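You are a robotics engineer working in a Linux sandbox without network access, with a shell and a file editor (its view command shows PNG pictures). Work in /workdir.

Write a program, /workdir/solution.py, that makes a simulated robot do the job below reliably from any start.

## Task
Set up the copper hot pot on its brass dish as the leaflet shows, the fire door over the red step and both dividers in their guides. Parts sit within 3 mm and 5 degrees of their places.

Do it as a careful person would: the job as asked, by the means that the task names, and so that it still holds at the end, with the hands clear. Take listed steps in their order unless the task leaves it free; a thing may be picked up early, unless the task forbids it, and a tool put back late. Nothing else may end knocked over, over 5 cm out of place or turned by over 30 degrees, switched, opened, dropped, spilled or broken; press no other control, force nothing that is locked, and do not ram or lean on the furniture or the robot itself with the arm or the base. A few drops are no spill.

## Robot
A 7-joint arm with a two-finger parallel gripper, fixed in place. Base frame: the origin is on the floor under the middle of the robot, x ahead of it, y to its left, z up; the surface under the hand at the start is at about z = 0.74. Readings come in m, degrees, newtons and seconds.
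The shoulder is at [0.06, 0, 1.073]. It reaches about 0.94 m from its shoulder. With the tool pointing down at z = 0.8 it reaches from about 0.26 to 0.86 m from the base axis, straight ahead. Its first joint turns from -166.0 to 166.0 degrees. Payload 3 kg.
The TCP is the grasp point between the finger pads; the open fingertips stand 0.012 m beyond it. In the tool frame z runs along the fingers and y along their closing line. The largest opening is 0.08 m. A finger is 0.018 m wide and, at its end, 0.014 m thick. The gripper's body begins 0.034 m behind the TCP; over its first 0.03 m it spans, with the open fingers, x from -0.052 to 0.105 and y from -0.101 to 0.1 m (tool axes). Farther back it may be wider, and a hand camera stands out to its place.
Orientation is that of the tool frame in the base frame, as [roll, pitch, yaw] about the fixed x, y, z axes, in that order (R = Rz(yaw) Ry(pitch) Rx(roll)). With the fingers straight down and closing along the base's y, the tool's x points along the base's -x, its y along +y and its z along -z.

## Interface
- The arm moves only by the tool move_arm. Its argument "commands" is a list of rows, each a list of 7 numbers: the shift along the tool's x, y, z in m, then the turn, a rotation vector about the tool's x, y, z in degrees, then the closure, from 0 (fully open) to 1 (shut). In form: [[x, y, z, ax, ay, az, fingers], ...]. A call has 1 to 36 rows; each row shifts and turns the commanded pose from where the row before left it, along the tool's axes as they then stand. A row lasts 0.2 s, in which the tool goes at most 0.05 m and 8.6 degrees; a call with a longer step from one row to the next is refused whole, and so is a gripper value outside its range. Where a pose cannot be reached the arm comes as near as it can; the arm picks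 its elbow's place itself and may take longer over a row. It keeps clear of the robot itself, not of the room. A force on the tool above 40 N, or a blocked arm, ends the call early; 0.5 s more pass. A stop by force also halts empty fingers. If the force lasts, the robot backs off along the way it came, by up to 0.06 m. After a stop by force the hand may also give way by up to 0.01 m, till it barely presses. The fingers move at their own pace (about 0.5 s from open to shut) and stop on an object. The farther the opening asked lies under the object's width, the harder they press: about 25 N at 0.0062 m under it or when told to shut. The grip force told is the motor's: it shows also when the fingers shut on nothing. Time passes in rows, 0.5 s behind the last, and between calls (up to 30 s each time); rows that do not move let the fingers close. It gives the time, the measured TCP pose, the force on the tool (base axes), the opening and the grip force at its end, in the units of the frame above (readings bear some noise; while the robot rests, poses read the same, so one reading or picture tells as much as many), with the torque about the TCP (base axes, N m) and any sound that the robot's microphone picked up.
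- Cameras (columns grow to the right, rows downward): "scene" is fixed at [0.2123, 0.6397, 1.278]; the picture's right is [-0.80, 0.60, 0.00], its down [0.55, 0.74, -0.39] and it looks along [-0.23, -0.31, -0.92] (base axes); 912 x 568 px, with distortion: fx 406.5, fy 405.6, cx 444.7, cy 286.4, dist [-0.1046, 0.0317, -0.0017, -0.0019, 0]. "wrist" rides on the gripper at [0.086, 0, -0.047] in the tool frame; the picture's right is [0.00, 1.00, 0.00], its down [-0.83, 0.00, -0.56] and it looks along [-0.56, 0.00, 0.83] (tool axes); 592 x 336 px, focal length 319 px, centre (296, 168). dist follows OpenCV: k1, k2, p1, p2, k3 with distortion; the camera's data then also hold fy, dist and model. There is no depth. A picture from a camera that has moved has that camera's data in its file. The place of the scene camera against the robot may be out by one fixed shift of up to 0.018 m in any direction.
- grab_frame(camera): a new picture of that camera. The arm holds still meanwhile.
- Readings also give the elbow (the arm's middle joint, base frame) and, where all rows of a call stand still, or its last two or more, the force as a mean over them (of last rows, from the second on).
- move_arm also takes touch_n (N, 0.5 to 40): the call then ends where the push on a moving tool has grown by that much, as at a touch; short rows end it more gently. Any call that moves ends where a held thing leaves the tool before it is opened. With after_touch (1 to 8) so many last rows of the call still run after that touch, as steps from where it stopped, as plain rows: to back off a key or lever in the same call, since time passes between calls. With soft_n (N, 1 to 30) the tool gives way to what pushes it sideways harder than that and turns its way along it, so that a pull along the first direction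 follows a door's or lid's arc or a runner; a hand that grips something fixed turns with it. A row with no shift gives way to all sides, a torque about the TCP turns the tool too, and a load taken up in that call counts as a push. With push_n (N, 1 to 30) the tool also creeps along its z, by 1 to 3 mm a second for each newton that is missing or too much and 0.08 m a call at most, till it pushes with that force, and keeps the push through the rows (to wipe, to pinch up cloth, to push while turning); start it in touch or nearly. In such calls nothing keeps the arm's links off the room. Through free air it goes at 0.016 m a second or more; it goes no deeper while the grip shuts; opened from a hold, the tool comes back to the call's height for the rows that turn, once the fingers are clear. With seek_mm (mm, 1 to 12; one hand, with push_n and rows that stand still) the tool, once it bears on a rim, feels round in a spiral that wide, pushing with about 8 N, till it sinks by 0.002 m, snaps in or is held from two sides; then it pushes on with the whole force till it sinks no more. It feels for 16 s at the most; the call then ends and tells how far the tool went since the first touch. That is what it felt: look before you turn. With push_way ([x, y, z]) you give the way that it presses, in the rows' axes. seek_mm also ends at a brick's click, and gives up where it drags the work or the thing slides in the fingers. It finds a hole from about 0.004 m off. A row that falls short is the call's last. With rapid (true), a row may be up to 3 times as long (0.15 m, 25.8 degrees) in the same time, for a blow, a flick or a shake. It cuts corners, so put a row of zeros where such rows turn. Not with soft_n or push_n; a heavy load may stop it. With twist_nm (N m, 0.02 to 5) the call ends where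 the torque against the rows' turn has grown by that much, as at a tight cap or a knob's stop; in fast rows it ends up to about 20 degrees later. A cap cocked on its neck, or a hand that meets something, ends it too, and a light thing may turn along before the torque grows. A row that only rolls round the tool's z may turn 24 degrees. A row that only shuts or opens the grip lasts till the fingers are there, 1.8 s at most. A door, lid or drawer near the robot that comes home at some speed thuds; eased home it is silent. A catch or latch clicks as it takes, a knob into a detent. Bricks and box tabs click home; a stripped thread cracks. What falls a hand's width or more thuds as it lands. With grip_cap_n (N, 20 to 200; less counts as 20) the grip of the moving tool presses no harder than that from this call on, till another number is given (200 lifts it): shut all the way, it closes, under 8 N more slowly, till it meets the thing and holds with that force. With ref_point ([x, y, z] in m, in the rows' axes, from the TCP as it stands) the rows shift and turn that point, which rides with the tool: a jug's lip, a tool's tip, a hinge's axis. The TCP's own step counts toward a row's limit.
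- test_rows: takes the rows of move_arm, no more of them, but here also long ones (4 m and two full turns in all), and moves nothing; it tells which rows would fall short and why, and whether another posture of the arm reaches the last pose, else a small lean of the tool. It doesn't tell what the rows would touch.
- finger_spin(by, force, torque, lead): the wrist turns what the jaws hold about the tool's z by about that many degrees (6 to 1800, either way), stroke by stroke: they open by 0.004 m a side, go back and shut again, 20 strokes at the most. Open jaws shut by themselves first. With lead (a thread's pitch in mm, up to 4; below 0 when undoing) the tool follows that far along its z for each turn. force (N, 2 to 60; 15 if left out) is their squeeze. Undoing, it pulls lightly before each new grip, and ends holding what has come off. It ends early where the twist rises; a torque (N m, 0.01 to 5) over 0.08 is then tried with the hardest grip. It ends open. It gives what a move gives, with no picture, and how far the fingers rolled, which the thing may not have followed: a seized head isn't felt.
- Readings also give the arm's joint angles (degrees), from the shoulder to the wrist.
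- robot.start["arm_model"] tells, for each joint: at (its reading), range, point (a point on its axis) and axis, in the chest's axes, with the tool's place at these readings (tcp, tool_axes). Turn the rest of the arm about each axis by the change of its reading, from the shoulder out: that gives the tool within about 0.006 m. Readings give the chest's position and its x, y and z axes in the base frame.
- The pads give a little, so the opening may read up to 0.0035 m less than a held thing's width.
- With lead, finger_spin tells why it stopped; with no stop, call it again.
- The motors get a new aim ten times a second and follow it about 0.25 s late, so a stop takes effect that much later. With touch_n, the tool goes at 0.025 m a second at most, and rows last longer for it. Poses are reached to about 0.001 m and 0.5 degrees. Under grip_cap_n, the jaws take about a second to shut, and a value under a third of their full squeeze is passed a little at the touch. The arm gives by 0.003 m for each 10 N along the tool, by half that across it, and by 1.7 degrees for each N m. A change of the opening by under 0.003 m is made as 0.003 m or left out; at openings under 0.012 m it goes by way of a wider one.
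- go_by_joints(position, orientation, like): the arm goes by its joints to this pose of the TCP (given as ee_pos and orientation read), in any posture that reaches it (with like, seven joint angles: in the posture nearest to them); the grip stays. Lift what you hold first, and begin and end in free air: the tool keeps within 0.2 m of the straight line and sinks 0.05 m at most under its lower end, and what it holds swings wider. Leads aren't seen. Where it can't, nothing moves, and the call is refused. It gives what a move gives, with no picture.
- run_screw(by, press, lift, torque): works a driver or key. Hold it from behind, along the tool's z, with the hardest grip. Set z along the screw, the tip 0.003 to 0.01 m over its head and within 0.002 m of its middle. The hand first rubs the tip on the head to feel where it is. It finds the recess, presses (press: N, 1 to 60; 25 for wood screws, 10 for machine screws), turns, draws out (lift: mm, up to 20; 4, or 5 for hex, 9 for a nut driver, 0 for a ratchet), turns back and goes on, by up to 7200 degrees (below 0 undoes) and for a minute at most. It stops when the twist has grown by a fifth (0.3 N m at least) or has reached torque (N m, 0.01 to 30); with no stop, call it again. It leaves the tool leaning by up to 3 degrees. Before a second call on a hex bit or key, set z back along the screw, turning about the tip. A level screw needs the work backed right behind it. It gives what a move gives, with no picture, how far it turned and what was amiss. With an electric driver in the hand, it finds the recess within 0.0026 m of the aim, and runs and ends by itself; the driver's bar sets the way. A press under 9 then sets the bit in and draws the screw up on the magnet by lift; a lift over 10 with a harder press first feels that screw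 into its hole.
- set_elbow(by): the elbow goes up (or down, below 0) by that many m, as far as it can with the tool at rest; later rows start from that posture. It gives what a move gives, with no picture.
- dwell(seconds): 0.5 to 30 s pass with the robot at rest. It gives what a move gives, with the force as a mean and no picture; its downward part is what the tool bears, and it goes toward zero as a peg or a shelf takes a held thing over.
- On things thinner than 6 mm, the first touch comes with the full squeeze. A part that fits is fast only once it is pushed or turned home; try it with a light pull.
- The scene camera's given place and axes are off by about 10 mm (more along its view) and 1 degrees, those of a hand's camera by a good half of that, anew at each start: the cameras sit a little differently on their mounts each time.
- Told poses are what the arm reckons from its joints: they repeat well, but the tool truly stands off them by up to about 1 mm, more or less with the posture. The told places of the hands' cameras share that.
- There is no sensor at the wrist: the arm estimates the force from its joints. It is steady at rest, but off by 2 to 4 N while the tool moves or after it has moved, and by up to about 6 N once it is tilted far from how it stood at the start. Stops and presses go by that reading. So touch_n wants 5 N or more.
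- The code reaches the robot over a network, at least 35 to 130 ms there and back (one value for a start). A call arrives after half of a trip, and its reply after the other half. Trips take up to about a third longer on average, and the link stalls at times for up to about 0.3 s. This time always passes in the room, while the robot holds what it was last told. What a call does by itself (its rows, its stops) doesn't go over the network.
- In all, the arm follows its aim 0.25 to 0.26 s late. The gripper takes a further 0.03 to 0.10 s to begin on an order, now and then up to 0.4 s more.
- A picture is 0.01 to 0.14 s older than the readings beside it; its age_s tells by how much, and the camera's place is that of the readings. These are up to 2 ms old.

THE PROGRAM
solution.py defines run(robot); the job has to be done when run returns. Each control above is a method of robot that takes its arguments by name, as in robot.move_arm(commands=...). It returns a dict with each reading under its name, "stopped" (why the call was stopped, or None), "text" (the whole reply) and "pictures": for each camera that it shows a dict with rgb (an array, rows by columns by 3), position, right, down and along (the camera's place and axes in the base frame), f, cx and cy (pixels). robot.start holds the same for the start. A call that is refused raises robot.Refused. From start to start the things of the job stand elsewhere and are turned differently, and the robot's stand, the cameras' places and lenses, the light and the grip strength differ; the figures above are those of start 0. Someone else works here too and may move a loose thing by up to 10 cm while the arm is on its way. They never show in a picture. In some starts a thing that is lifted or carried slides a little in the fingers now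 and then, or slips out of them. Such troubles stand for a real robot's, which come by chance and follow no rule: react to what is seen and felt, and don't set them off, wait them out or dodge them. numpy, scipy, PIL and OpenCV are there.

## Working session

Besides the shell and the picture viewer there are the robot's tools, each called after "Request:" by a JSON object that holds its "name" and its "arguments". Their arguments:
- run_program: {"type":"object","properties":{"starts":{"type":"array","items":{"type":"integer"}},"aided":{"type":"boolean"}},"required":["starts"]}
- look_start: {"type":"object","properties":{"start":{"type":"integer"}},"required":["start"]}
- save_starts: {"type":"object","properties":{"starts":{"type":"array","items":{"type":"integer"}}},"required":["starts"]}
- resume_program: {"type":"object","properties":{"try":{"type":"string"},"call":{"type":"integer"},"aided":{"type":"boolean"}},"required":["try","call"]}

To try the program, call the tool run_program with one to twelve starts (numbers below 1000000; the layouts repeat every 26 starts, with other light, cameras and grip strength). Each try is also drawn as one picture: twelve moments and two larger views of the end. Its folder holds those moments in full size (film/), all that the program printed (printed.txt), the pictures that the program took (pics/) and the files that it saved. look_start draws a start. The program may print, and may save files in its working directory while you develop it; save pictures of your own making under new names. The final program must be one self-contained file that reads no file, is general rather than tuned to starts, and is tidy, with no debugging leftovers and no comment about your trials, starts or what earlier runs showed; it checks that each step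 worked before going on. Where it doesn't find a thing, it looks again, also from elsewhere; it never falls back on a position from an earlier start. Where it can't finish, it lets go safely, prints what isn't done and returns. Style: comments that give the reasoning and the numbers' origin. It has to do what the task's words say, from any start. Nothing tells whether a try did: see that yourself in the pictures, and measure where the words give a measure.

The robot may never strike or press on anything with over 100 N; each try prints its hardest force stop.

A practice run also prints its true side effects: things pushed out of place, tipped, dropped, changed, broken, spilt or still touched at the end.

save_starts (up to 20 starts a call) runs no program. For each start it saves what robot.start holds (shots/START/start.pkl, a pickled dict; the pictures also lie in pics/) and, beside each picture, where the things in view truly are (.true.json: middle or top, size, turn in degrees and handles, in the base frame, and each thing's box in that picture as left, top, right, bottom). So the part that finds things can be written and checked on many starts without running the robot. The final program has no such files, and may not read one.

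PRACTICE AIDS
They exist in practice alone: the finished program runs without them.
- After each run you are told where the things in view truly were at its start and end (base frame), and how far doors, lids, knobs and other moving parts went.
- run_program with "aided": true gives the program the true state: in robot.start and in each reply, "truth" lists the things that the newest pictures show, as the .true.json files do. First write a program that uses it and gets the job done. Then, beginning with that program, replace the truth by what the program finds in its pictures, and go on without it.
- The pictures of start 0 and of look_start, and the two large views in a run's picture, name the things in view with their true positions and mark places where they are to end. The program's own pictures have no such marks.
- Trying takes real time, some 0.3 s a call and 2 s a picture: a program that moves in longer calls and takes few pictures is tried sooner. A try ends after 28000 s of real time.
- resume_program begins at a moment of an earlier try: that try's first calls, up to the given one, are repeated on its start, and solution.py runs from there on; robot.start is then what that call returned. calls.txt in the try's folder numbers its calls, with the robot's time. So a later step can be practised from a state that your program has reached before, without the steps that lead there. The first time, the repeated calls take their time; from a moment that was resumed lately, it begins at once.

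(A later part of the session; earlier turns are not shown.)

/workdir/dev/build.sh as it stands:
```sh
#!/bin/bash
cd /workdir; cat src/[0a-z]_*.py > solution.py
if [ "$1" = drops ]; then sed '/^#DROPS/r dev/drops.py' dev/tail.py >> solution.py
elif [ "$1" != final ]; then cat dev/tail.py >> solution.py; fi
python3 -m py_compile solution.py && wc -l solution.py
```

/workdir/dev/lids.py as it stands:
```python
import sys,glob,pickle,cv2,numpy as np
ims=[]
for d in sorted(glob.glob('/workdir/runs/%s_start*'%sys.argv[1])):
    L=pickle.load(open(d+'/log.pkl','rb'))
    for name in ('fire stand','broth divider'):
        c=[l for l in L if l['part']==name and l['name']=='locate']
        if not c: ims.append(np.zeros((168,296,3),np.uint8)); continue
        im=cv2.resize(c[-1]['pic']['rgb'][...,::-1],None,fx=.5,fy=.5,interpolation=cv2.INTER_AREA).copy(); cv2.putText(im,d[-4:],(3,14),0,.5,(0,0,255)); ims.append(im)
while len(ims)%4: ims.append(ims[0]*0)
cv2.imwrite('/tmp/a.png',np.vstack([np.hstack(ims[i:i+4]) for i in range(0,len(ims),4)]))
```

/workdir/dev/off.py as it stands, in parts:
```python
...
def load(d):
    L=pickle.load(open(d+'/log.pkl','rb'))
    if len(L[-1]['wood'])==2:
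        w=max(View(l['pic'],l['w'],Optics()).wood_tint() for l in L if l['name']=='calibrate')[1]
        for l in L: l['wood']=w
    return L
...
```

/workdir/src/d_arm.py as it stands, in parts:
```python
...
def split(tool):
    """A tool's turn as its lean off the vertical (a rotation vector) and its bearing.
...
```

```bash
cd /workdir && cat src/g_finder.py src/a_geometry.py
```

```text
# ---------------------------------------------------------------- finding parts in pictures

SURE = 25   # a find that is worth more needs no comparing with others


class Finder:
    """Finds the table's parts in pictures."""

    def __init__(self, table):
        self.table = table

    def aim(self, views, part):
        """Let the pictures allow for all that may hide this part."""
        for view in views:
            view.blockers = self.table.things(part)

    def attitudes(self, part, fallen):
        """The ways in which a part may be turned: a few as a rule, but any after a fall.

        They lie so close together that no point of the part is more than about 8 mm off.
        """
        shape = part.shape
        known = [R @ part.pose.R for R in leanings([0, 8], 8)] if part.pose else []
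        if shape is DIVIDER:
            loose = [R @ turn(UP, a) @ turn([0, 1, 0], 90)
                     for R in leanings([0, 20, 40, 60, 80], 25) for a in range(0, 90, 15)]
            return known + [self.table.board.R] + loose * fallen
        if shape.radius < 0.05:
            return known + (leanings(range(0, 181, 18), 20) if fallen else leanings([0, 14, 28, 90], 16))
        if fallen and shape is STAND:
            return known + leanings(range(0, 91, 10), 11)
        if fallen and shape is not DISH:
            return known + leanings(range(0, 65, 8), 9)
        return known + leanings([0, 6, 12], 8)

    def fit(self, part, views, starts, span):
        """The best Match of a part within span of the poses to start from."""
        shape, fallen = part.shape, part.last is not None
        self.aim(views, part)
        matches = [search(shape, views, starts, cloud(span, 0.003, 0.009), 0.003, keep=4 + len(starts) // 40)]
        if part.pose:
            matches.append(search(shape, views, [part.pose], cloud(5 * MM, MM, MM), MM, NEAR))
        pose = max(matches, key=lambda m: m.score).pose
        if fallen:
            # A finer round, also with the other ends that it may have come to rest on.
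            for pose in [pose] + [shape.flipped(pose, degrees) for degrees in shape.flips]:
                starts = [pose.turned(R, pose(shape.middle)) for R in leanings([0, 7], 8)]
                matches.append(search(shape, views, starts, cloud(0.006, 0.002, 0.004), 0.002, keep=2))
        if shape.keys is not None:
            matches = [Match(shape, refine(shape, best_yaw(shape, m.pose, views), views), views)
                       for m in (matches if fallen else [max(matches, key=lambda m: m.score)])]
        # In doubt it stands the right way up.
        match = max(matches, key=lambda m: m.score * (1 + 0.05 * m.pose.axis[2]))
        if fallen:
            match.believable &= (self.possible(part, match.pose)
                                 and self.covered(part, match.pose, views) < match.score / 3)
        if shape is BLOCK and match.pose.tilt > 90:
            match.pose = shape.flipped(match.pose)
        return match

    def measure(self, part, views):
        """The best Match of a part in close pictures of the place where it should be."""
        turns = self.attitudes(part, part.last is not None)
        return self.fit(part, views, [part.shape.posed(part.middle, R) for R in turns], 0.018)

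    def follow(self, part, views):
        """The pose of a part that may have slid by a few mm."""
        self.aim(views, part)
        match = search(part.shape, views, [part.pose], cloud(5 * MM, MM, MM), MM, NEAR)
        return match.pose if match.believable else part.pose

    def covered(self, part, pose, views):
        """How much of the bigger parts' score a part at this pose would hide.

        Where they show right through it, its edges are only borrowed from them.
        """
        total = 0
        for other in self.table.parts:
            if other.pose and other not in self.lesser(part):
                for sign, extra in ((1, []), (-1, [(part.shape, pose)])):
                    for view in views:
                        view.blockers = self.table.things(part, other) + extra
                    total += sign * Match(other.shape, other.pose, views).score
        self.aim(views, part)
        return total

    def places(self, part, near):
        """Where a part may be: within 0.14 m of a point, or else anywhere beside the others.
        Their height is halfway between the table's and the board's."""
        across, along = np.arange(-0.5, 0.5, 0.006), np.arange(-0.24, 0.24, 0.006)
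        places = self.table.board(lattice(across, along, [0.009]))
        if near is not None:
            return places[np.linalg.norm((places - near)[:, :2], axis=1) < 0.14]
        for other in self.table.parts:
            if other.pose and other is not part and other.shape is not DIVIDER:
                places = places[np.linalg.norm((places - other.middle)[:, :2], axis=1) > other.shape.radius]
        return places

    def outline_leads(self, part, views, places, turns, relief):
        """Groups of poses at which the pictures show something of the part's outline.

        It is tried on the board, and with a relief also on top of what stands there.
        """
        shape, found = part.shape, []
        for R in turns:
            hull = (shape.hull - shape.middle) @ R.T
            middles = places - UP * hull[:, 2].min()
            if relief:
                rises = (relief(middles[:, None] + hull[::3]) - hull[::3, 2]).max(axis=1) - middles[:, 2]
                middles = np.concatenate([middles, (middles + rises[:, None] * UP)[rises > 0.008]])
            scores = sum(view.scan(shape, R, middles) for view in views)
            found += [(scores[i], middles[i], R) for i in peaks(middles, scores, 0.03, 6)]
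        found.sort(key=lambda lead: -lead[0])
        scores, middles, turns = (np.array(column) for column in zip(*found))
        groups = [np.flatnonzero(np.linalg.norm(middles - middles[i], axis=1) < 0.02)
                  for i in peaks(middles, scores, 0.02, 6)]
        return [[shape.posed(middles[k], turns[k]) for k in group[:8]] for group in groups]

    def leads(self, part, views, near):
        """Groups of poses from which to start fits for a missing part, the likeliest first."""
        table, shape = self.table, part.shape
        places, turns = self.places(part, near), self.attitudes(part, part.last is not None)
        relief = table.relief(part) if near is not None else None
        if shape is DIVIDER:
            yield from ([rack] for rack in table.free_spots(part))
        if relief and part.base and part.base.placed:
            yield [part.place()]
        if shape.radius < 0.05:
            # Small parts show best by their colour.
            feet = places
            if relief:
                rises = relief(places) - places[:, 2]
                feet = np.concatenate([places, (places + rises[:, None] * UP)[rises > 0.008]])
            for i in peaks(feet, spots(shape, views, feet + shape.middle), 0.03, 8):
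                poses = [shape.posed(feet[i], R) for R in turns]
                yield [pose.shifted(UP * (feet[i, 2] - pose(shape.hull)[:, 2].min())) for pose in poses]
        if relief:
            yield from self.outline_leads(part, views, places, turns, relief)
        elif shape.radius > 0.05:
            # Far from where it fell, a big part stands, or has rolled there.
            rough = leanings([0, 90] if shape is STAND and part.last is not None else [0], 11)
            for group in self.outline_leads(part, views, places, rough, None):
                yield group + [shape.posed(group[0](shape.middle), R) for R in self.attitudes(part, False)]

    def spot(self, part, views, near=None):
        """The likeliest pose of a missing part in these pictures, or None, and what that is worth."""
        best, found = 3, None   # a divider seen from afar, the faintest part, is worth 4 or more
        for starts in self.leads(part, views, near):
            match = self.fit(part, views, starts, 0.015)
            # What a close look has not borne out counts half each time, and what would be
            # partly hidden by other things counts only for its share that is not.
            misses = sum(np.linalg.norm(match.pose(part.shape.middle) - miss) < 0.025 for miss in part.misses)
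            for view in views:
                view.blockers = []
            bare = match.count / max(Match(part.shape, match.pose, views).count, 1)
            worth = match.score * (match.edges - CHANCE) * bare / 2 ** misses
            if match.believable and worth > best and self.possible(part, match.pose):
                best, found = worth, match.pose
                if worth > SURE:
                    break
        return found, best

    def lesser(self, part):
        """The part and those smaller than it, which its fall may have knocked out of their places."""
        return [p for p in self.table.parts if p.shape.radius < part.shape.radius and p.base] + [part]

    def possible(self, part, pose):
        """Whether a part could rest so: neither afloat, nor sunk in, nor in another's place."""
        table, shape = self.table, part.shape
        points = pose(np.concatenate([shape.hull, shape.edges[:, 0]]))
        if part.last is None or shape is DIVIDER:
            free = table.room(points, part) > -0.008   # racks and guides are taken for solid
        else:
            # The walls are thin: what reaches through one is told by no small shift setting it free.
            free = any(table.room(points + shift, *self.lesser(part)) > -MM
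                       for shift in cloud(0.004, 0.002, 0.006))
        taken = any(np.linalg.norm(twin.middle - pose(shape.middle)) < 0.015 for twin in table.twins(part))
        return free and not taken and table.room(points, part) < 0.008

    def settle(self, divider):
        """A divider that lies rests on what is under it; one in a rack shows where the slot is."""
        table, pose = self.table, divider.pose
        if pose.tilt > 60:
            if abs(pose.R[2, 0]) > 0.99 and divider.middle[2] < table.top + 0.004:
                pose = pose.turned(swing(pose.R[:, 0], np.sign(pose.R[2, 0]) * UP), divider.middle)
            divider.pose = pose.shifted(-UP * table.room(pose(DIVIDER.hull), divider))
        for i, rack in enumerate(table.racks):
            if np.linalg.norm(divider.middle - rack(DIVIDER.middle)) < 0.004:
                table.racks[i] = Pose([*pose.p[:2], rack.p[2]], rack.R)

    def notice(self, views, but=None):
        """Give up the places of loose parts which these pictures should show and do not.

        The dish counts as loose till the first part sits on it.
        """
        loose = [p for p in self.table.parts if not p.placed and not p.knocked]
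        for part in loose + [self.table.dish] * (not self.table.stack):
            if not part.pose or part is but:
                continue
            # From less than 17 degrees above, a part shows too little of its rims to be judged.
            above = [view for view in views if unit(view.camera.p - part.middle)[2] > 0.3]
            self.aim(above, part)
            sight = Match(part.shape, part.pose, above)
            if sight.count < 60 or sight.seen < 0.3:
                continue
            # What was seen from afar only may be 5 mm off.
            match = search(part.shape, above, [part.pose], cloud(0.006, 0.002, 0.004), 0.002, NEAR)
            match = max(sight, match, key=lambda m: m.score)
            shifted = np.linalg.norm(match.pose(part.shape.middle) - part.middle)
            # Bright metal mirrors its neighbours, so a wrong colour counts only with weak edges.
            if match.edges < (0.55 if match.colour < 0.35 else 0.3) or (part.placed and shifted > 0.004):
                print(f'{part.name}: it has been moved')
                part.lose()
            elif match.believable and not part.placed:
                part.pose = match.pose


import collections
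import contextlib
import functools
import itertools

import cv2
import numpy as np
from scipy.spatial.transform import Rotation

MM = 0.001
UP = np.array([0.0, 0.0, 1.0])


# ---------------------------------------------------------------- geometry

def turn(axis, degrees):
    """The rotation matrix for a turn about a unit axis."""
    return Rotation.from_rotvec(np.asarray(axis, float) * np.radians(degrees)).as_matrix()


def unit(v):
    return v / (np.linalg.norm(v, axis=-1, keepdims=True) + 1e-12)


def level(degrees):
    """The level unit vector that points toward this heading."""
    return np.array([np.cos(np.radians(degrees)), np.sin(np.radians(degrees)), 0.0])


def heading_of(v):
    return float(np.degrees(np.arctan2(v[1], v[0])))


def wrap(degrees, period=360.0):
    return (degrees + period / 2) % period - period / 2


def angle_between(a, b):
    return float(np.degrees(np.arccos(np.clip(np.dot(unit(a), unit(b)), -1, 1))))


def swing(a, b):
    """The shortest rotation that takes direction a to direction b."""
    axis = np.cross(a, b)
    if np.linalg.norm(axis) < 1e-9:
        axis = np.cross(a, [0.6, 0.8, 0.0])
    return turn(unit(axis), angle_between(a, b))


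def lattice(*ranges):
    """All points with their x, y, z taken from the three lists."""
    return np.array(list(itertools.product(*ranges)), float)


class Pose:
    """A frame: its origin p and its axes, the columns of R."""

    def __init__(self, p=(0, 0, 0), R=np.eye(3)):
        self.p, self.R = np.array(p, float), np.array(R, float)

    def __call__(self, points):
        return np.asarray(points) @ self.R.T + self.p

    def __mul__(self, other):
        return Pose(self(other.p), self.R @ other.R)

    def local(self, points):
        return (points - self.p) @ self.R

    def inverse(self):
        return Pose(-self.p @ self.R, self.R.T)

    def shifted(self, by):
        return Pose(self.p + by, self.R)

    def turned(self, R, pivot):
        return Pose(pivot + R @ (self.p - pivot), R @ self.R)

    @property
    def axis(self):
        return self.R[:, 2]

    @property
    def tilt(self):
        return angle_between(self.axis, UP)

    @property
    def yaw(self):
        return heading_of(swing(self.axis, UP) @ self.R[:, 0])


def upright(p, yaw):
    return Pose(p, turn(UP, yaw))
```

```bash
cd /workdir && cat dev/seats.py; cat dev/off.py; cat dev/tail.py; python3 dev/lids.py 032
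```

```text
import sys,glob,re
for d in sorted(glob.glob('/workdir/runs/%s_start*'%sys.argv[1])):
    T=open(d+'/full.txt').read().split('\n'); o=[]
    for i,l in enumerate(T):
        if l.startswith(('   off place','NOT SEATED')):
            name=T[i-1][12:25].strip(); v=[float(x) for x in re.findall(r'-?\d+\.\d*',l.split(']')[0])]
            yaw=re.search(r'yaw (-?[\d.]+)',T[i-1])
            o.append('%s%s %.1f%s'%('!' if l[0]=='N' else '',name.split()[1][:3],(v[0]**2+v[1]**2+v[2]**2)**.5,'/%.0f'%((float(yaw.group(1))+22.5)%45-22.5) if yaw else ''))
    print(d[-4:],' '.join(o))
import pickle,sys,time,glob,os
os.environ['OMP_NUM_THREADS']='1';os.environ['OPENBLAS_NUM_THREADS']='1'
for f in sorted(glob.glob('/workdir/src/[a-z]_*.py')): exec(compile(open(f).read(),f,'exec'))
cv2.setNumThreads(1)
np.set_printoptions(precision=1,suppress=True,linewidth=200)
SH={s.name:s for s in (DISH,HOLDER,BLOCK,BURNER,STAND,POT,DIVIDER,LID,FLUE,CAP)}
class Fake:
    start=dict(ee_pos=[.4,.4,1],orientation=[180,0,180],grip_width=.08)
def load(d):
    L=pickle.load(open(d+'/log.pkl','rb'))
    if len(L[-1]['wood'])==2:
        w=max(View(l['pic'],l['w'],Optics()).wood_tint() for l in L if l['name']=='calibrate')[1]
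        for l in L: l['wood']=w
    return L
def job_at(l,poses=True):
    j=Job(Fake()); j.optics.slip=Pose(*l['slip']); j.optics.wood=l['wood']; j.table.board=Pose(*l['board']); j.parts=j.table.parts; j.dish=j.table.dish
    for p,(n,pose,placed) in zip(j.parts,l['parts']):
        if pose is not None and (poses or p is j.dish): p.pose=Pose(*pose); p.placed=placed
    j.table.racks=[j.table.board*r for r in RACKS]
    if l["load"]: j.load=next(p for p in j.parts if p.name==l['load'][0] and not p.pose); j.grip=Grip(Pose(*l["load"][1:]).inverse(),0.04)
    return j
def view_of(j,l):
    v=View(l['pic'],l['w'],j.optics); v.blockers=[(p.shape,p.pose) for p in j.parts if p.placed]; return v
def truth(ls,name,near):
    c=[t for l in ls for t in l['truth'] if t['name']==name]
    return min(c,key=lambda t:np.linalg.norm(np.array(t['centre'])-near)) if c else None
def draw(view,items,sc=2,crop=None,keyed=True):
    im=cv2.resize(view.rgb[...,::-1].astype(np.uint8),None,fx=sc,fy=sc,interpolation=cv2.INTER_CUBIC if sc>=1 else cv2.INTER_AREA)
    for shape,pose in items:
        _,px,_=view.trace(shape,pose,keyed)
        for u in px: cv2.circle(im,tuple(int(round(x)) for x in (u+.5)*sc-.5),1 if sc>1.5 else 0,(0,255,0) if view.open[view.cells(u)] else (0,0,255),-1)
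    if crop:
        c=(view.project(items[0][1](items[0][0].middle))*sc).astype(int); im=cv2.getRectSubPix(im,(crop,crop),(float(np.clip(c[0],0,im.shape[1])),float(np.clip(c[1],0,im.shape[0]-crop/2))))
    return im
def sheet(ims,cols,f='/tmp/a.png'):
    ims=list(ims)
    while len(ims)%cols: ims.append(ims[0]*0)
    cv2.imwrite(f,np.vstack([np.hstack(ims[i:i+cols]) for i in range(0,len(ims),cols)]))
RUNS=sorted(glob.glob('/workdir/runs/01[12]_start*'))


# ======== practice harness (not part of the final program) ========
import pickle, time, traceback, inspect, sys, io
np.set_printoptions(precision=1, suppress=True, linewidth=200)
LOG=[]; TRUTH={}; EVENTS=[]; JOB=[]
class Proxy:
    def __init__(s,r): s.r=r; s.start=r.start; s.Refused=r.Refused; s.t=0; s.n=0
    def __getattr__(s,k):
        f=getattr(s.r,k)
        def g(**a):
            o=f(**a); s.n+=1
            s.t=o.get('time',s.t)
            if k=='move_arm':
                EVENTS.append((s.n,s.t,o['ee_pos'],o['grip_width'],o['stopped'],o['contact_force'],o['joint angles'],len(a['commands']),inspect.stack()[3].function,o['text'][-200:]))
                if o['stopped'] and 'as much as was asked' not in o['stopped']: print('   [call %d t=%.0f] STOP %s at %s'%(s.n,s.t,o['stopped'][:70],o['ee_pos']))
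            if k=='grab_frame':
                s.last=o
            return o
        return g
def _truth(name,near):
    c=[t for t in LOG[-1]['truth'] if t['name']==name]
    return min(c,key=lambda t:np.linalg.norm(np.array(t['centre'])-near)) if c else None
def cmp(tag,shape,pose,m=None):
    if pose is None: print('  ',tag,shape.name,'NONE'); return
    mid=pose(shape.middle); t=_truth(shape.name,mid)
    o='   %-8s %-13s'%(tag,shape.name)
    o+=' err %s tilt %.1f/%d'%((mid-t['centre'])*1000,pose.tilt,t['tilt']) if t else ' at %s tilt %.1f'%(mid*1000,pose.tilt)
    if shape.period: o+=' yaw %.1f/%s'%(pose.yaw,t and t['yaw'])
    if m: o+=' e%.2f c%.2f s%.2f'%(m.edges,m.colour,m.seen)
    print(o)
def hook(name,cls=Job):
    def deco(fn):
        old=getattr(cls,name)
        setattr(cls,name,lambda self,*a,**k: fn(self,lambda: old(self,*a,**k),*a,**k))
    return deco
@hook('picture')
def _(job,call):
    v=call(); o=job.robot.last; T=job.table; JOB[:]=[job]
    st=[f.function for f in inspect.stack() if f.function in Job.__dict__ and f.function not in('picture','look','work')]
    LOG.append(dict(name=st[0] if st else '',part=getattr(job,'now',''),pic=o['pictures']['wrist'],w=job.arm.width,truth=o.get('truth',[]),slip=(job.optics.slip.p,job.optics.slip.R),wood=job.optics.wood,call=job.robot.n,
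        parts=[(p.name,p.pose and (p.pose.p,p.pose.R),p.placed) for p in T.parts],load=job.load and (job.load.name,job.hold.p,job.hold.R),board=T.board and (T.board.p,T.board.R)))
    return v
@hook('calibrate')
def _(job,call):
    call(); cmp('calib',DISH,job.table.dish.pose); print('   slip',job.optics.slip.p*1000,Rotation.from_matrix(job.optics.slip.R).as_rotvec(degrees=True),'wood',np.round(job.optics.wood,2).tolist())
@hook('survey')
def _(job,call,views):
    call(); T=job.table; miss=[p.name for p in T.parts if not p.pose]
    print('   survey pic %d board'%len(LOG),T.board.p*1000,round(T.board.yaw,1))
    if miss: print('survey misses',miss)
    for p in T.parts:
        if p.pose and not p.placed: cmp('survey',p.shape,p.pose)
@hook('fit_in')
def _(job,call,part):
    job.now=part.name; print('== %s  call %d pic %d t=%.0f'%(part.name,job.robot.n,len(LOG),job.robot.t)); return call()
@hook('locate')
def _(job,call,part):
    v=call(); cmp('locate',part.shape,part.pose,(job.finder.aim(v,part),Match(part.shape,part.pose,v))[1])
    if part.base:
        off=part.place().local(part.middle)-part.shape.middle
        if np.linalg.norm(off)<.02: print('   off place' if part.seated() else 'NOT SEATED '+part.name,off*1000,'tilt %.1f'%part.pose.tilt,'rel dish',job.table.dish.pose.local(part.pose.p)*1000)
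    return v
@hook('seek')
def _(job,call,part):
    print('seek %s, call %d pic %d'%(part.name,job.robot.n,len(LOG))); call(); cmp('seek',part.shape,part.pose)
@hook('feel',Arm)
def _(arm,call,goal,*a):
    s=call(); who=inspect.stack()[2].function
    if a[1]<10 or s>.002: print('   feel %s: short %.1f lean %.0f bearing %.0f'%(who,s*1000,angle_between(arm.tool.axis,-UP),split(arm.tool)[1]),arm.reading['contact_force'])
    return s
@hook('make_room')
def _(job,call,part):
    print('make_room %s, call %d pic %d'%(part.name,job.robot.n,len(LOG))); call()
@hook('uncover_lid')
def _(job,call,f,v):
    r=call(); print('UNCOVER' if r else '   uncover',(job.table.parts[8].pose.p-job.table.dish.pose.p)*1000); return r
@hook('check_stack')
def _(job,call):
    b=job.table.dish.pose; call(); print('check_stack: dish moved',(job.table.dish.pose.p-b.p)*1000,'%.1f'%wrap(job.table.dish.pose.yaw-b.yaw))
@hook('make')
def _(job,call,m,views):
    if m:
        t=m.start*m.grip.tool; seat=m.part.base.pose and np.linalg.norm(m.goal.p-m.part.place().p)<.001
        print('%smove %s from tilt %.0f to %s tilt %.0f: width %.0f part lean %.0f world lean %.0f/%.0f room %.1f short %.0f run %.0f, call %d'%('   ' if seat and m.start.tilt<30 else '',m.part.name,m.start.tilt,'seat' if seat else 'board',m.goal.tilt,m.grip.width*1000,m.grip.lean,angle_between(t.axis,-UP),angle_between((m.goal*m.grip.tool).axis,-UP),1000*job.table.hand_room(t,m.grip.opening,m.part),m.short*1000,m.run*1000,job.robot.n))
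    return call()
@hook('take')
def _(job,call,part,grip):
    try: call()
    finally: print('   width %.1f'%(job.arm.width*1000))
@hook('recover')
def _(job,call):
    if job.load: print('   recover: tool',job.arm.tool.p*1000,'foot %.0f up, %.0f from dish, call %d t=%.0f'%(1000*((job.arm.tool*job.hold).p[2]-job.table.top),1000*np.linalg.norm((job.arm.tool.p-job.table.dish.middle)[:2]),job.robot.n,job.robot.t))
    call()
#DROPS
class Tee:
    def __init__(s): s.old=sys.stdout; s.buf=io.StringIO()
    def write(s,x): s.buf.write(x)
    def flush(s): pass
_run=run
def run(robot):
    t=time.process_time(); p=Proxy(robot); sys.stdout=Tee()
    try: _run(p)
    except Exception: print(traceback.format_exc())
    pickle.dump(LOG,open('log.pkl','wb')); pickle.dump(EVENTS,open('events.pkl','wb'))
    txt=sys.stdout.buf.getvalue(); sys.stdout=sys.stdout.old; open('full.txt','w').write(txt)
    print('\n'.join([l[:150] for l in txt.split('\n') if l and (not l.startswith(('  ','==','survey')) or 'STOP' in l or 'File' in l)][:30]))
    print('cpu %.0f s, %d pictures'%(time.process_time()-t,len(LOG)))
```

```bash
cd /workdir && cat src/b_shapes.py
```

```text
# ---------------------------------------------------------------- the parts
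# Each part has its origin in the middle of its foot and z up. The figures are
# mm, measured on the parts. An edge is an array of rows [point, direction].

SPACING = 3.0   # mm between the sample points of an edge


def line(*corners):
    """The edge that runs straight from corner to corner."""
    rows = []
    for a, b in zip(np.array(corners[:-1], float), np.array(corners[1:], float)):
        n = max(1, round(np.linalg.norm(b - a) / SPACING))
        rows += [[(a + (b - a) * (i + 0.5) / n) * MM, unit(b - a)] for i in range(n)]
    return np.array(rows)


def polar(r, degrees, z):
    return r * level(degrees) + z * UP


def arc(r, z, start=0.0, end=360.0):
    """An edge round the axis. Big circles need no more than 90 points."""
    n = max(2, round(min(np.radians(r) / SPACING, 0.25) * (end - start)))
    angles = start + (np.arange(n) + 0.5) * (end - start) / n
    return np.array([[polar(r, a, z) * MM, level(a + 90)] for a in angles])


def both_sides(edge):
    """An edge together with its twin half a turn round the axis."""
    return np.concatenate([edge, edge * [-1, -1, 1]])


def rings(*circles):
    return np.concatenate([arc(r, z) for r, z in circles])


class Shape:
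    """What a part looks like and the room that it takes.

    edges: where the picture changes sharply. skin: for each colour, places that show it.
    keys, key_skin: those of them that tell how the part is turned.
    period: the turn after which it looks the same, 0 for a round part.
    fittings: blocks that stand out from it, as (size, middle of the foot).
    feigned: the share of its edges that other things of its colour can feign.
    flips: the turns about its x axis after which it looks much the same.
    """

    def __init__(self, name, hull, edges=None, skin=None, keys=None, key_skin=None, period=0,
                 fittings=(), feigned=0.36, flips=()):
        self.name, self.hull, self.period, self.feigned = name, hull, period, feigned
        self.edges, self.skin, self.flips = edges, skin or {}, flips
        self.fittings = [(Box(name, size), Pose(np.array(at) * MM)) for size, at in fittings]
        self.keys, self.key_skin = keys, key_skin or {}
        self.radius = np.hypot(hull[:, 0], hull[:, 1]).max()
        self.height = hull[:, 2].max()
        self.middle = UP * self.height / 2
        self.span = np.hypot(self.radius, self.height / 2)   # of a ball that holds it
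        # Tilting lifts its middle up to the tilt from which it still rights itself. Beyond
        # that the middle sinks, down to the tilt at which it lies on its side.
        sinks = np.diff([-((hull - self.middle) @ turn([0, 1, 0], a)[2]).min() for a in range(181)]) < 0
        self.rights = sinks.argmax()
        self.lies = self.rights + sinks[self.rights:].argmin()

    def distance(self, points):
        """How far points (own frame) are from the part; below 0 inside it."""
        raise NotImplementedError

    def posed(self, middle, R):
        """The pose that has its middle at this point."""
        return Pose(middle - R @ self.middle, R)

    def flipped(self, pose, degrees=180):
        return self.posed(pose(self.middle), pose.R @ turn([1, 0, 0], degrees))

    def limbs(self, eye):
        """The edges where a curved wall turns out of the sight of this eye."""
        return np.empty((0, 2, 3))

    def hides(self, points, eye):
        """Which of the points (own frame) the part hides from the eye."""
        toward = unit(eye - points)
        nearest = ((self.middle - points) * toward).sum(axis=1)
        steps = np.arange(0, 2 * min(self.span, 0.11), 1.5 * MM)
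        along = np.minimum(np.maximum(nearest - self.span, 1.5 * MM)[:, None] + steps,
                           np.linalg.norm(eye - points, axis=1)[:, None])
        return self.distance(points[:, None] + toward[:, None] * along[..., None]).min(axis=1) < -0.6 * MM


class Turned(Shape):
    """A part that is its section, a counter-clockwise polygon of (r, z), spun round z."""

    CELL, BORDER = 0.25, 40.0   # mm: grain and margin of the table of distances

    def __init__(self, name, section, **looks):
        self.section = np.array(section, float)
        outline = [np.linspace(a, b, int(np.linalg.norm(b - a) / 20) + 1, endpoint=False)
                   for a, b in zip(self.section, np.roll(self.section, -1, axis=0))]
        hull = [arc(r, z)[::3, 0] for r, z in np.concatenate(outline) if r > 0]
        super().__init__(name, np.concatenate(hull), **looks)
        cells = (self.section + [0, self.BORDER]) / self.CELL
        size = (cells.max(axis=0) + self.BORDER / self.CELL).astype(int)
        solid = np.zeros(size[::-1], np.uint8)
        cv2.fillPoly(solid, [np.round(cells).astype(np.int32)], 1)
        outside, inside = (cv2.distanceTransform(m, cv2.DIST_L2, 5) for m in (1 - solid, solid))
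        self.table = (outside - np.maximum(inside - 1, 0)) * self.CELL * MM

    def distance(self, points):
        cell = self.CELL * MM
        i = np.hypot(points[..., 0], points[..., 1]) / cell + 0.5
        j = (points[..., 2] + self.BORDER * MM) / cell + 0.5
        rows, columns = self.table.shape
        return self.table[np.clip(j.astype(int), 0, rows - 1),
                          np.minimum(i.astype(int), columns - 1)]

    def limbs(self, eye):
        out, height, toward = np.hypot(eye[0], eye[1]) / MM, eye[2] / MM, heading_of(eye)
        found = [super().limbs(eye)]
        for (r0, z0), (r1, z1) in zip(self.section, self.section[1:]):
            if z1 - z0 > 3.5:   # an outer wall that is long enough to be seen
                cosine = (r0 + (r1 - r0) / (z1 - z0) * (height - z0)) / max(out, 1e-6)
                if abs(cosine) < 1:
                    for a in toward + np.degrees(np.arccos(cosine)) * np.array([-1, 1]):
                        found.append(line(polar(r0, a, z0), polar(r1, a, z1)))
        return np.concatenate(found)


class Box(Shape):
    """A part that is a plain block of this size."""

    def __init__(self, name, size, **looks):
        self.half = np.array(size) * MM / 2
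        hull = lattice(*[np.linspace(-h, h, min(int(h / 0.004), 5) + 2) for h in self.half])
        super().__init__(name, hull + UP * self.half[2], **looks)

    def distance(self, points):
        beyond = np.abs(points - self.middle) - self.half
        return np.linalg.norm(np.maximum(beyond, 0), axis=-1) + np.minimum(beyond.max(axis=-1), 0)


# The board's front edge, toward -y, is the robot's side. Two racks on it hold the dividers.
BOARD = Box(
    'bamboo board', (740, 340, 12),
    edges=line((-370, -170, 12), (370, -170, 12), (370, 170, 12), (-370, 170, 12), (-370, -170, 12))[::3],
    fittings=[((13, 37, 13), (x, -115, 12)) for x in (230, 310)])
RACKS = [place for _, place in BOARD.fittings]
DISH_ON_BOARD = Pose([0, 0.045, BOARD.height])   # a first guess, till the board itself is found

DISH = Turned(
    'brass dish',
    [(0, 0), (73, 0), (85, 12), (85, 14), (82, 14), (72, 4), (50, 4), (50, 10), (49, 12),
     (47, 12), (47, 4), (28, 4), (28, 8), (26, 8), (25, 4), (0, 4)],
    edges=rings((85, 14), (82, 14), (72, 4), (47, 12), (26, 8)),
    skin={'brass': rings((78, 10), (37, 4), (12, 4))},
    keys=np.concatenate([
        line((-13, -50, 17), (13, -50, 17)), line((-13, -66, 17), (13, -66, 17)),
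        line((-17, -50, 13), (-17, -66, 13)), line((17, -50, 13), (17, -66, 13))]),
    key_skin={'red': np.concatenate([line((-15, y, 16), (15, y, 16)) for y in (-53, -58, -63)])},
    period=360, fittings=[((34, 16, 13), (0, -58, 4))])

HOLDER = Turned(
    'fuel holder',
    [(0, 0), (24, 0), (24, 21), (23, 22), (21, 22), (20.5, 20), (20.5, 3), (0, 3)],
    edges=rings((24, 1), (23.8, 21.2), (21, 22), (20.5, 3.4)),
    skin={'steel': rings((22, 22), (14, 3), (14, 0))},
    flips=[180])

BLOCK = Turned(
    'fuel block',
    [(0, 0), (17, 0), (18.5, 1.5), (18.5, 26.5), (17, 28), (0, 28)],
    edges=rings((18.5, 1.6), (18.5, 26.4)),
    skin={'pink': rings((13, 0), (18.5, 7), (18.5, 21), (13, 28))})

BURNER = Turned(
    'burner ring',
    [(25, 0), (28, 0), (28, 23), (25, 26), (11.5, 26), (11.5, 22), (22, 22), (22, 8), (25, 8)],
    edges=rings((28, 0), (28, 23), (25, 26), (11.5, 26), (25, 0)),
    skin={'black': rings((28, 6), (28, 18), (21, 26), (18, 22))},
    flips=[180])

# The fire door, 46 degrees wide and 41 high, faces -y. The pot's keys go into two
# notches on the x axis, 16 degrees wide and 8 deep. A brass band runs round over the door.
DOOR = [(-113, 0), (-113, 30), (-110, 36), (-102, 40.5), (-90, 41), (-78, 40.5), (-70, 36),
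        (-67, 30), (-67, 0)]
STAND = Turned(
    'fire stand',
    [(51.7, 0), (55.3, 0), (55.3, 62), (51.7, 62)],
    edges=rings((51.7, 62), (55.3, 62), (55.5, 47.7), (56, 44), (55.3, 0), (51.7, 0)),
    skin={'copper': rings((55.3, 55), (51.7, 50), (55.3, 14), (51.7, 14))},
    keys=np.concatenate(
        [line(*[polar(r, a, z) for a, z in DOOR]) for r in (51.7, 55.3)]
        + [both_sides(line(*[polar(r, a, z) for a, z in ((-8, 62), (-8, 54), (8, 54), (8, 62))]))
           for r in (51.7, 55.3)]
        + [both_sides(line(polar(51.7, a, 62), polar(55.3, a, 62))) for a in (-8, 8)]),
    key_skin={'not copper': np.concatenate(
        [arc(r, z, -108, -72) for r in (51.7, 55.3) for z in (8, 20, 32)])},
    period=360, flips=[180])

# The handles lie on the x axis, the guides for the dividers on the y axis.
POT = Turned(
    'copper pot',
    [(47, 0), (50, 0), (50, 8), (72, 8), (83, 20), (88, 61), (97, 61), (97, 64), (86, 64),
     (81, 22), (71, 12), (28, 12), (25, 50), (21, 80), (20.5, 102), (18.3, 102), (18.3, 80),
     (25, 8), (47, 8)],
    edges=rings((97, 64), (86, 64), (20.5, 102), (18.3, 102)),
    skin={'steel': rings((91, 64), (50, 12)), 'copper': rings((21, 90), (24, 60))},
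    keys=both_sides(np.concatenate(
        [line((x, -11, 52), (x, 11, 52)) for x in (110, 115)]
        + [line((x, y0, 50), (x, y1, 50)) for x in (-4, 4) for y0, y1 in ((27, 35), (73, 83))])),
    key_skin={'brass': both_sides(line((98, -18, 52), (107, -18, 52), (112.5, -12, 52),
                                       (112.5, 12, 52), (107, 18, 52), (98, 18, 52)))},
    period=180,
    fittings=[((10, 10, 38), (0, y, 12)) for y in (-78, -31, 31, 78)]
    + [((28, 44, 8), (x, 0, 48)) for x in (-102, 102)])

# The corners at its foot are cut off.
PLATE = [(-17, 0), (17, 0), (25, 8), (25, 42.5), (23.5, 44), (-23.5, 44), (-25, 42.5), (-25, 8), (-17, 0)]
DIVIDER = Box(
    'broth divider', (3, 50, 44),
    edges=np.concatenate([line(*[(x, y, z) for y, z in PLATE]) for x in (-1.5, 1.5)]),
    skin={'steel': line((0, -24, 44), (0, 24, 44))},
    period=180, feigned=0.46, flips=[90, 180, 270])

LID = Turned(
    'ring lid',
    [(81, 0), (84, 0), (84, 6), (92, 6), (92, 7.5), (26, 27), (26, 36), (22, 36), (22, 24),
     (81, 6)],
    edges=rings((92, 7.5), (62.5, 16.5), (57, 18), (26, 36), (22, 36)),
    skin={'copper': rings((78, 11.7), (42, 22.3))})

FLUE = Turned(
    'flue pipe',
    [(13, 0), (15, 0), (16.5, 2), (16.5, 10), (21.3, 10), (21.3, 14), (19.7, 17), (18.3, 59),
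     (20, 60), (20, 63), (16, 63), (16, 20), (13, 10)],
    edges=rings((20, 63), (16, 63), (21.3, 10), (15.5, 0.5), (13, 0)),
    skin={'copper': rings((18.6, 52), (19, 38), (19.5, 24))},
    feigned=0.42, flips=[180])

CAP = Turned(
    'damper cap',
    [(0, 0), (13, 0), (14.5, 2), (14.5, 7), (21, 7), (21, 8.5), (6, 14), (8, 16), (8, 26),
     (5.5, 29), (0, 29)],
    edges=rings((21, 8), (13.5, 0.5), (7.5, 15), (7.7, 26.5), (5.5, 29)),
    skin={'brass': rings((17, 10), (12, 11.9), (18, 7), (9, 0)), 'dark': rings((8, 21), (3, 29))},
    feigned=0.45)
```

View /tmp/a.png

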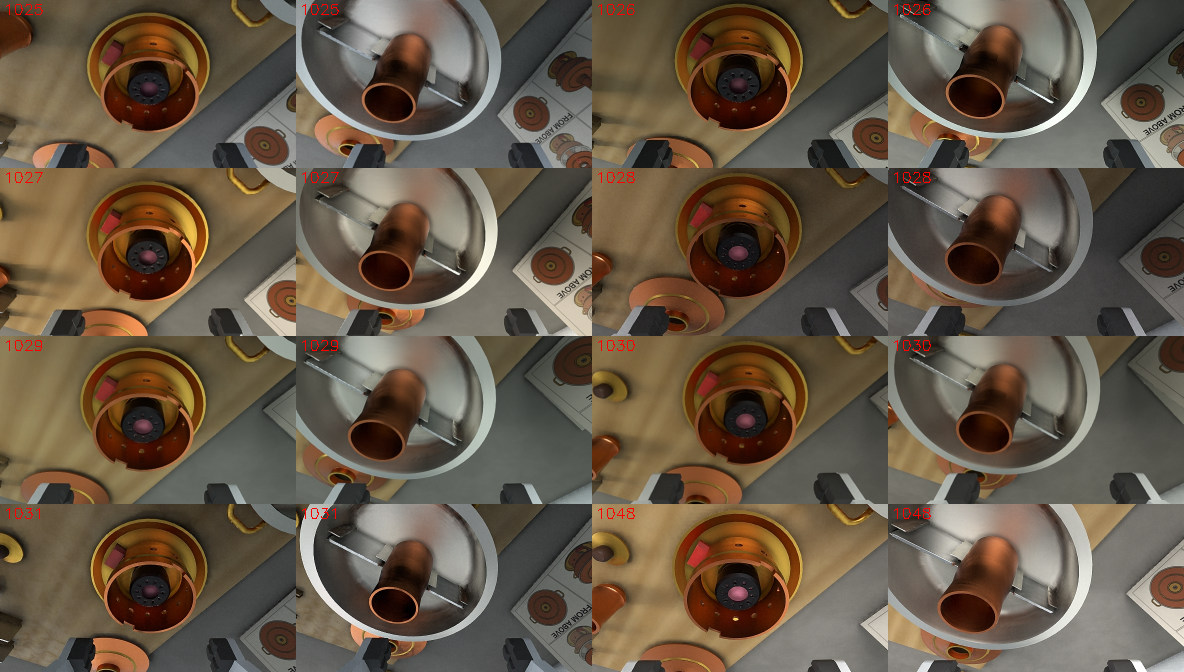

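```bash
cd /workdir && python3 dev/seats.py 032; python3 dev/seats.py 031; cat runs/032_start1029/full.txt | tail -60; ls runs/032_start1029
```

```text
1025 hol 0.7 blo 1.3 rin 0.4 sta 1.2/1 pot 1.0/1 div 0.6/1 div 0.5/1 lid 0.5 pip 0.5 cap 0.6
1026 hol 0.5 blo 1.7 rin 0.9 !sta 1.1/2 sta 0.6/-1 pot 1.0/-1 div 0.5/-0 div 0.1/-1 lid 0.7 pip 1.6
1027 hol 0.6 blo 2.3 rin 0.5 sta 1.2/1 pot 0.8/1 div 1.2/1 div 0.8/0 lid 0.3 pip 0.3 cap 1.1
1028 hol 0.8 blo 0.3 rin 0.1 sta 0.8/-0 pot 0.7/-0 div 1.1/0 div 0.6/-0 lid 0.7 pip 0.6 cap 0.5
1029 hol 0.8 blo 0.8 rin 0.9 sta 1.0/-0 pot 1.0/-0 div 0.5/-1 div 1.4/-0 lid 0.6 pip 1.0 cap 1.1
1030 hol 1.3 blo 1.7 rin 1.0 sta 1.4/0 pot 0.5/1 div 0.7/1 div 2.0/1 lid 0.6 pip 1.1 cap 0.8
1031 hol 1.6 blo 2.0 rin 0.4 sta 0.7/2 !pot 0.4/3 pot 0.7/2 div 0.3/3 div 0.5/2 lid 1.6 pip 0.4 cap 0.9
1048 hol 0.8 blo 1.7 rin 1.3 sta 1.3/2 pot 0.7/2 div 1.6/2 div 1.5/2 lid 1.7 lid 1.9
1021 hol 0.8 blo 0.5 rin 1.4 sta 0.7/-0 pot 1.0/-0 div 0.5/-1 div 0.7/-1 lid 0.7 pip 0.7 cap 0.6
1022 hol 0.9 blo 0.7 rin 1.6 sta 1.1/2 pot 1.2/2 div 0.9/2 div 1.6/2 !lid 1.8 !lid 2.6 lid 0.1 pip 0.7 cap 1.3
1023 hol 0.9 blo 0.4 rin 0.8 sta 1.3/-1 pot 0.2/-2 div 0.5/-2 div 1.2/-2 lid 0.9 pip 1.0 cap 0.7
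1024 hol 0.8 blo 0.7 rin 1.1 sta 1.4/1 pot 0.9/1 div 0.9/2 div 1.2/2 lid 0.7 pip 0.6 cap 0.3
   width 2.7
   feel lower: short 2.8 lean 0 bearing 64 [0.0, 0.1, 0.1]
== fire stand  call 101 pic 32 t=230
   locate   fire stand    at [553.7 465.5 786.8] tilt 0.2 yaw -45.3/None e0.64 c0.91 s1.00
   off place [ 0.1  0.9 -0.5] tilt 0.2 rel dish [0.1 1.  4.5]
== copper pot  call 105 pic 34 t=236
   locate   copper pot    at [403.7 644.  801.8] tilt 0.1 yaw -44.5/None e0.79 c0.83 s1.00
   move copper pot from tilt 0 to seat tilt 0: width 44 part lean 0 world lean 0/0 room 71.5 short 0, call 109
   feel take: short 1.1 lean 0 bearing 15 [-0.8, -0.2, 0.9]
   width 44.5
   feel lower: short 3.3 lean 0 bearing 33 [-0.5, -0.4, -3.6]
== copper pot  call 120 pic 37 t=277
   locate   copper pot    at [554.2 465.3 860.8] tilt 0.1 yaw -45.5/None e0.79 c0.84 s1.00
   off place [ 0.6  0.8 -0. ] tilt 0.1 rel dish [ 0.6  1.2 58.5]
== broth divider  call 124 pic 39 t=283
   locate   broth divider at [602.7 189.5 772.1] tilt 0.7 yaw -45.1/None e0.70 c1.00 s0.99
   move broth divider from tilt 1 to seat tilt 0: width 3 part lean 0 world lean 1/0 room 9.8 short 0, call 128
   feel take: short 0.5 lean 0 bearing 26 [0.0, -0.8, 0.0]
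   width 3.0
   feel lower: short 2.5 lean 0 bearing 181 [-0.9, -0.8, 1.1]
== broth divider  call 140 pic 42 t=330
   locate   broth divider at [514.9 427.6 843.4] tilt 0.2 yaw 134.3/None e0.70 c0.91 s0.99
   off place [-0.3  0.1 -0.4] tilt 0.2 rel dish [ -0.8 -53.3  70.1]
== broth divider  call 144 pic 44 t=339
   locate   broth divider at [659.3 132.6 772.2] tilt 0.8 yaw -44.9/None e0.71 c1.00 s0.99
   move broth divider from tilt 1 to seat tilt 0: width 3 part lean 0 world lean 1/0 room 9.9 short 0, call 148
   feel take: short 0.6 lean 0 bearing 33 [0.1, -0.3, 0.1]
   width 3.0
   feel lower: short 2.6 lean 0 bearing 1 [-0.6, 1.0, 4.2]
== broth divider  call 160 pic 47 t=380
   locate   broth divider at [593.4 503.  843.6] tilt 0.2 yaw -45.5/None e0.75 c1.00 s0.99
   off place [ 0.9  1.  -0.2] tilt 0.2 rel dish [ 1.9 55.5 70.4]
== ring lid  call 164 pic 49 t=387
   locate   ring lid      at [742.4 258.5 769.4] tilt 0.1 e0.89 c0.95 s1.00
   move ring lid from tilt 0 to seat tilt 0: width 52 part lean 0 world lean 0/0 room 28.1 short 0, call 168
   feel take: short 0.5 lean 0 bearing 19 [-0.5, 1.1, 1.6]
   width 52.7
   feel lower: short 0.7 lean 0 bearing 26 [-0.2, -0.4, 0.2]
== ring lid  call 180 pic 52 t=429
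   locate   ring lid      at [553.5 464.5 885.8] tilt 0.2 e0.83 c0.95 s1.00
   off place [ 0.4 -0.5  0. ] tilt 0.2 rel dish [  0.6   0.1 116.6]
== flue pipe  call 184 pic 54 t=435
   locate   flue pipe     at [329.1 406.2 782. ] tilt 0.2 e0.72 c0.73 s1.00
   move flue pipe from tilt 0 to seat tilt 0: width 38 part lean 0 world lean 0/0 room 29.1 short 0, call 188
   feel take: short 0.9 lean 0 bearing 25 [-0.9, 1.3, 1.2]
   width 39.5
   feel lower: short 2.7 lean 0 bearing 23 [-0.5, 0.4, 0.4]
== flue pipe  call 199 pic 57 t=473
   locate   flue pipe     at [554.5 465.4 932.9] tilt 0.1 e0.69 c1.00 s1.00
   off place [ 0.5  0.8 -0.4] tilt 0.1 rel dish [  0.7   1.3 150.1]
== damper cap  call 203 pic 59 t=479
   locate   damper cap    at [518.5 171.8 755.8] tilt 10.8 e0.58 c0.95 s0.99
   move damper cap from tilt 11 to seat tilt 0: width 16 part lean 8 world lean 3/8 room 9.3 short 0, call 207
   feel take: short 1.0 lean 4 bearing 27 [-0.6, 0.3, 0.6]
   width 15.8
   feel lower: short 3.6 lean 8 bearing 18 [-1.1, 0.3, 1.5]
== damper cap  call 218 pic 62 t=514
   locate   damper cap    at [554.1 466.  972.9] tilt 1.6 e0.58 c0.88 s0.99
   off place [-0.3  0.9  0.5] tilt 1.6 rel dish [  0.    2.  207.1]
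The hot pot is set up.
calls.txt
events.pkl
film
film.png
full.txt
log.pkl
pics
printed.txt
solution.py
```

```bash
cd /workdir && cat runs/033_start1048/full.txt; cat dev/resume.py; cat > /tmp/t1.py <<'E'
exec(open('/workdir/dev/off.py').read())
L=pickle.load(open('/workdir/runs/033_start1048/log.pkl','rb'))
for i,l in enumerate(L):
    print(i,l['call'],l['name'],l['part'],' | '.join('%s %s y%s t%s'%(t['name'].split()[1][:4],np.array(t['centre'])*1000,t.get('yaw'),t.get('tilt')) for t in l['truth'] if t['name'] in('copper pot','ring lid','fire stand','flue pipe','brass dish')))
E
python3 /tmp/t1.py
```

```text
== flue pipe  call 0 pic 1 t=0
   locate   flue pipe     err [ 0.8 -0.2 -0.3] tilt 91.7/92 e0.74 c0.93 s1.00
move flue pipe from tilt 92 to board tilt 92: width 70 part lean 84 world lean 32/32 room 7.5 short 0 run 0, call 4
   feel take: short 1.5 lean 32 bearing 37 [0.6, -1.5, 1.1]
   width 53.4
   feel lower: short 2.8 lean 33 bearing 48 [0.4, -2.0, 1.6]
== flue pipe  call 15 pic 4 t=553
seek flue pipe, call 19 pic 6
   seek     flue pipe     err [-0.  -0.9  1.1] tilt 94.5/95
   locate   flue pipe     err [ 0.1 -0.2  0.1] tilt 95.1/95 e0.68 c0.76 s1.00
move flue pipe from tilt 95 to board tilt 12: width 39 part lean 72 world lean 23/60 room 8.1 short 0 run 0, call 27
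   feel take: short 0.6 lean 23 bearing -31 [-0.2, -2.1, -0.8]
   width 39.8
   feel lower: short 2.0 lean 60 bearing 81 [1.8, -2.0, 1.8]
== flue pipe  call 38 pic 11 t=608
   locate   flue pipe     err [-0.2  0.2  0.8] tilt 0.2/0 e0.64 c0.83 s1.00
   move flue pipe from tilt 0 to seat tilt 0: width 38 part lean 0 world lean 0/0 room 29.2 short 0 run 0, call 42
   feel take: short 0.8 lean 0 bearing 19 [0.8, -0.5, 0.3]
   width 39.2
   feel lower: short 1.3 lean 0 bearing 21 [-2.2, 1.1, 0.3]
== flue pipe  call 53 pic 14 t=642
   locate   flue pipe     err [0.3 0.2 0.6] tilt 0.2/0 e0.65 c1.00 s1.00
   off place [ 0.8  0.3 -0.2] tilt 0.2 rel dish [  1.    0.5 150.2]
   uncover [  0.5  -0.6 116.7]
== damper cap  call 57 pic 16 t=649
   locate   damper cap    err [ 0.3 -0.3  1.5] tilt 1.0/0 e0.59 c0.85 s0.99
   move damper cap from tilt 1 to seat tilt 0: width 16 part lean 0 world lean 1/0 room 14.9 short 0 run 0, call 61
   feel take: short 0.9 lean 2 bearing 25 [-0.3, -0.9, -0.2]
   width 15.8
   feel lower: short 0.7 lean 0 bearing 17 [-0.1, -0.1, 1.3]
== damper cap  call 72 pic 19 t=684
   locate   damper cap    err [ 0.4 -0.5  1.4] tilt 0.9/0 e0.57 c0.86 s0.99
   off place [ 0.6 -0.4  0.2] tilt 0.9 rel dish [  0.9  -0.  206.9]
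The hot pot is set up.
# resume.py run picture [extra]: builds solution.py with the job's state at that picture; prints the call
import pickle,sys,subprocess,numpy as np
L=pickle.load(open('/workdir/runs/'+sys.argv[1]+'/log.pkl','rb')); l=L[int(sys.argv[2])]
tl=lambda p: p and [np.array(a).tolist() for a in p]
subprocess.run(['/workdir/dev/build.sh'])
st=dict(slip=tl(l['slip']),wood=np.array(l['wood']).tolist(),board=tl(l['board']),parts=[(tl(p),bool(k)) for _,p,k in l['parts']])
open('/workdir/solution.py','a').write('''
ST=%r
def _restore(job):
    P=lambda p: p and Pose(np.array(p[0]),np.array(p[1])); T=job.table
    job.optics.slip=P(ST['slip']); job.optics.wood=np.array(ST['wood']); T.board=P(ST['board']); T.racks=[T.board*r for r in RACKS]
    for p,(pose,placed) in zip(T.parts,ST['parts']): p.pose=P(pose); p.placed=placed; p.seatings=int(placed)
    JOB[:]=[job]; LOG.append(dict(truth=[],name='',part='',wood=ST['wood']))
    exec(%r)
    return True
Job.get_bearings=_restore
'''%(st,sys.argv[3] if len(sys.argv)>3 else ''))
print('call',l['call'])Traceback (most recent call last):
  File "/tmp/t1.py", line 4, in <module>
    print(i,l['call'],l['name'],l['part'],' | '.join('%s %s y%s t%s'%(t['name'].split()[1][:4],np.array(t['centre'])*1000,t.get('yaw'),t.get('tilt')) for t in l['truth'] if t['name'] in('copper pot','ring lid','fire stand','flue pipe','brass dish')))
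            ~^^^^^^^^
KeyError: 'call'
```

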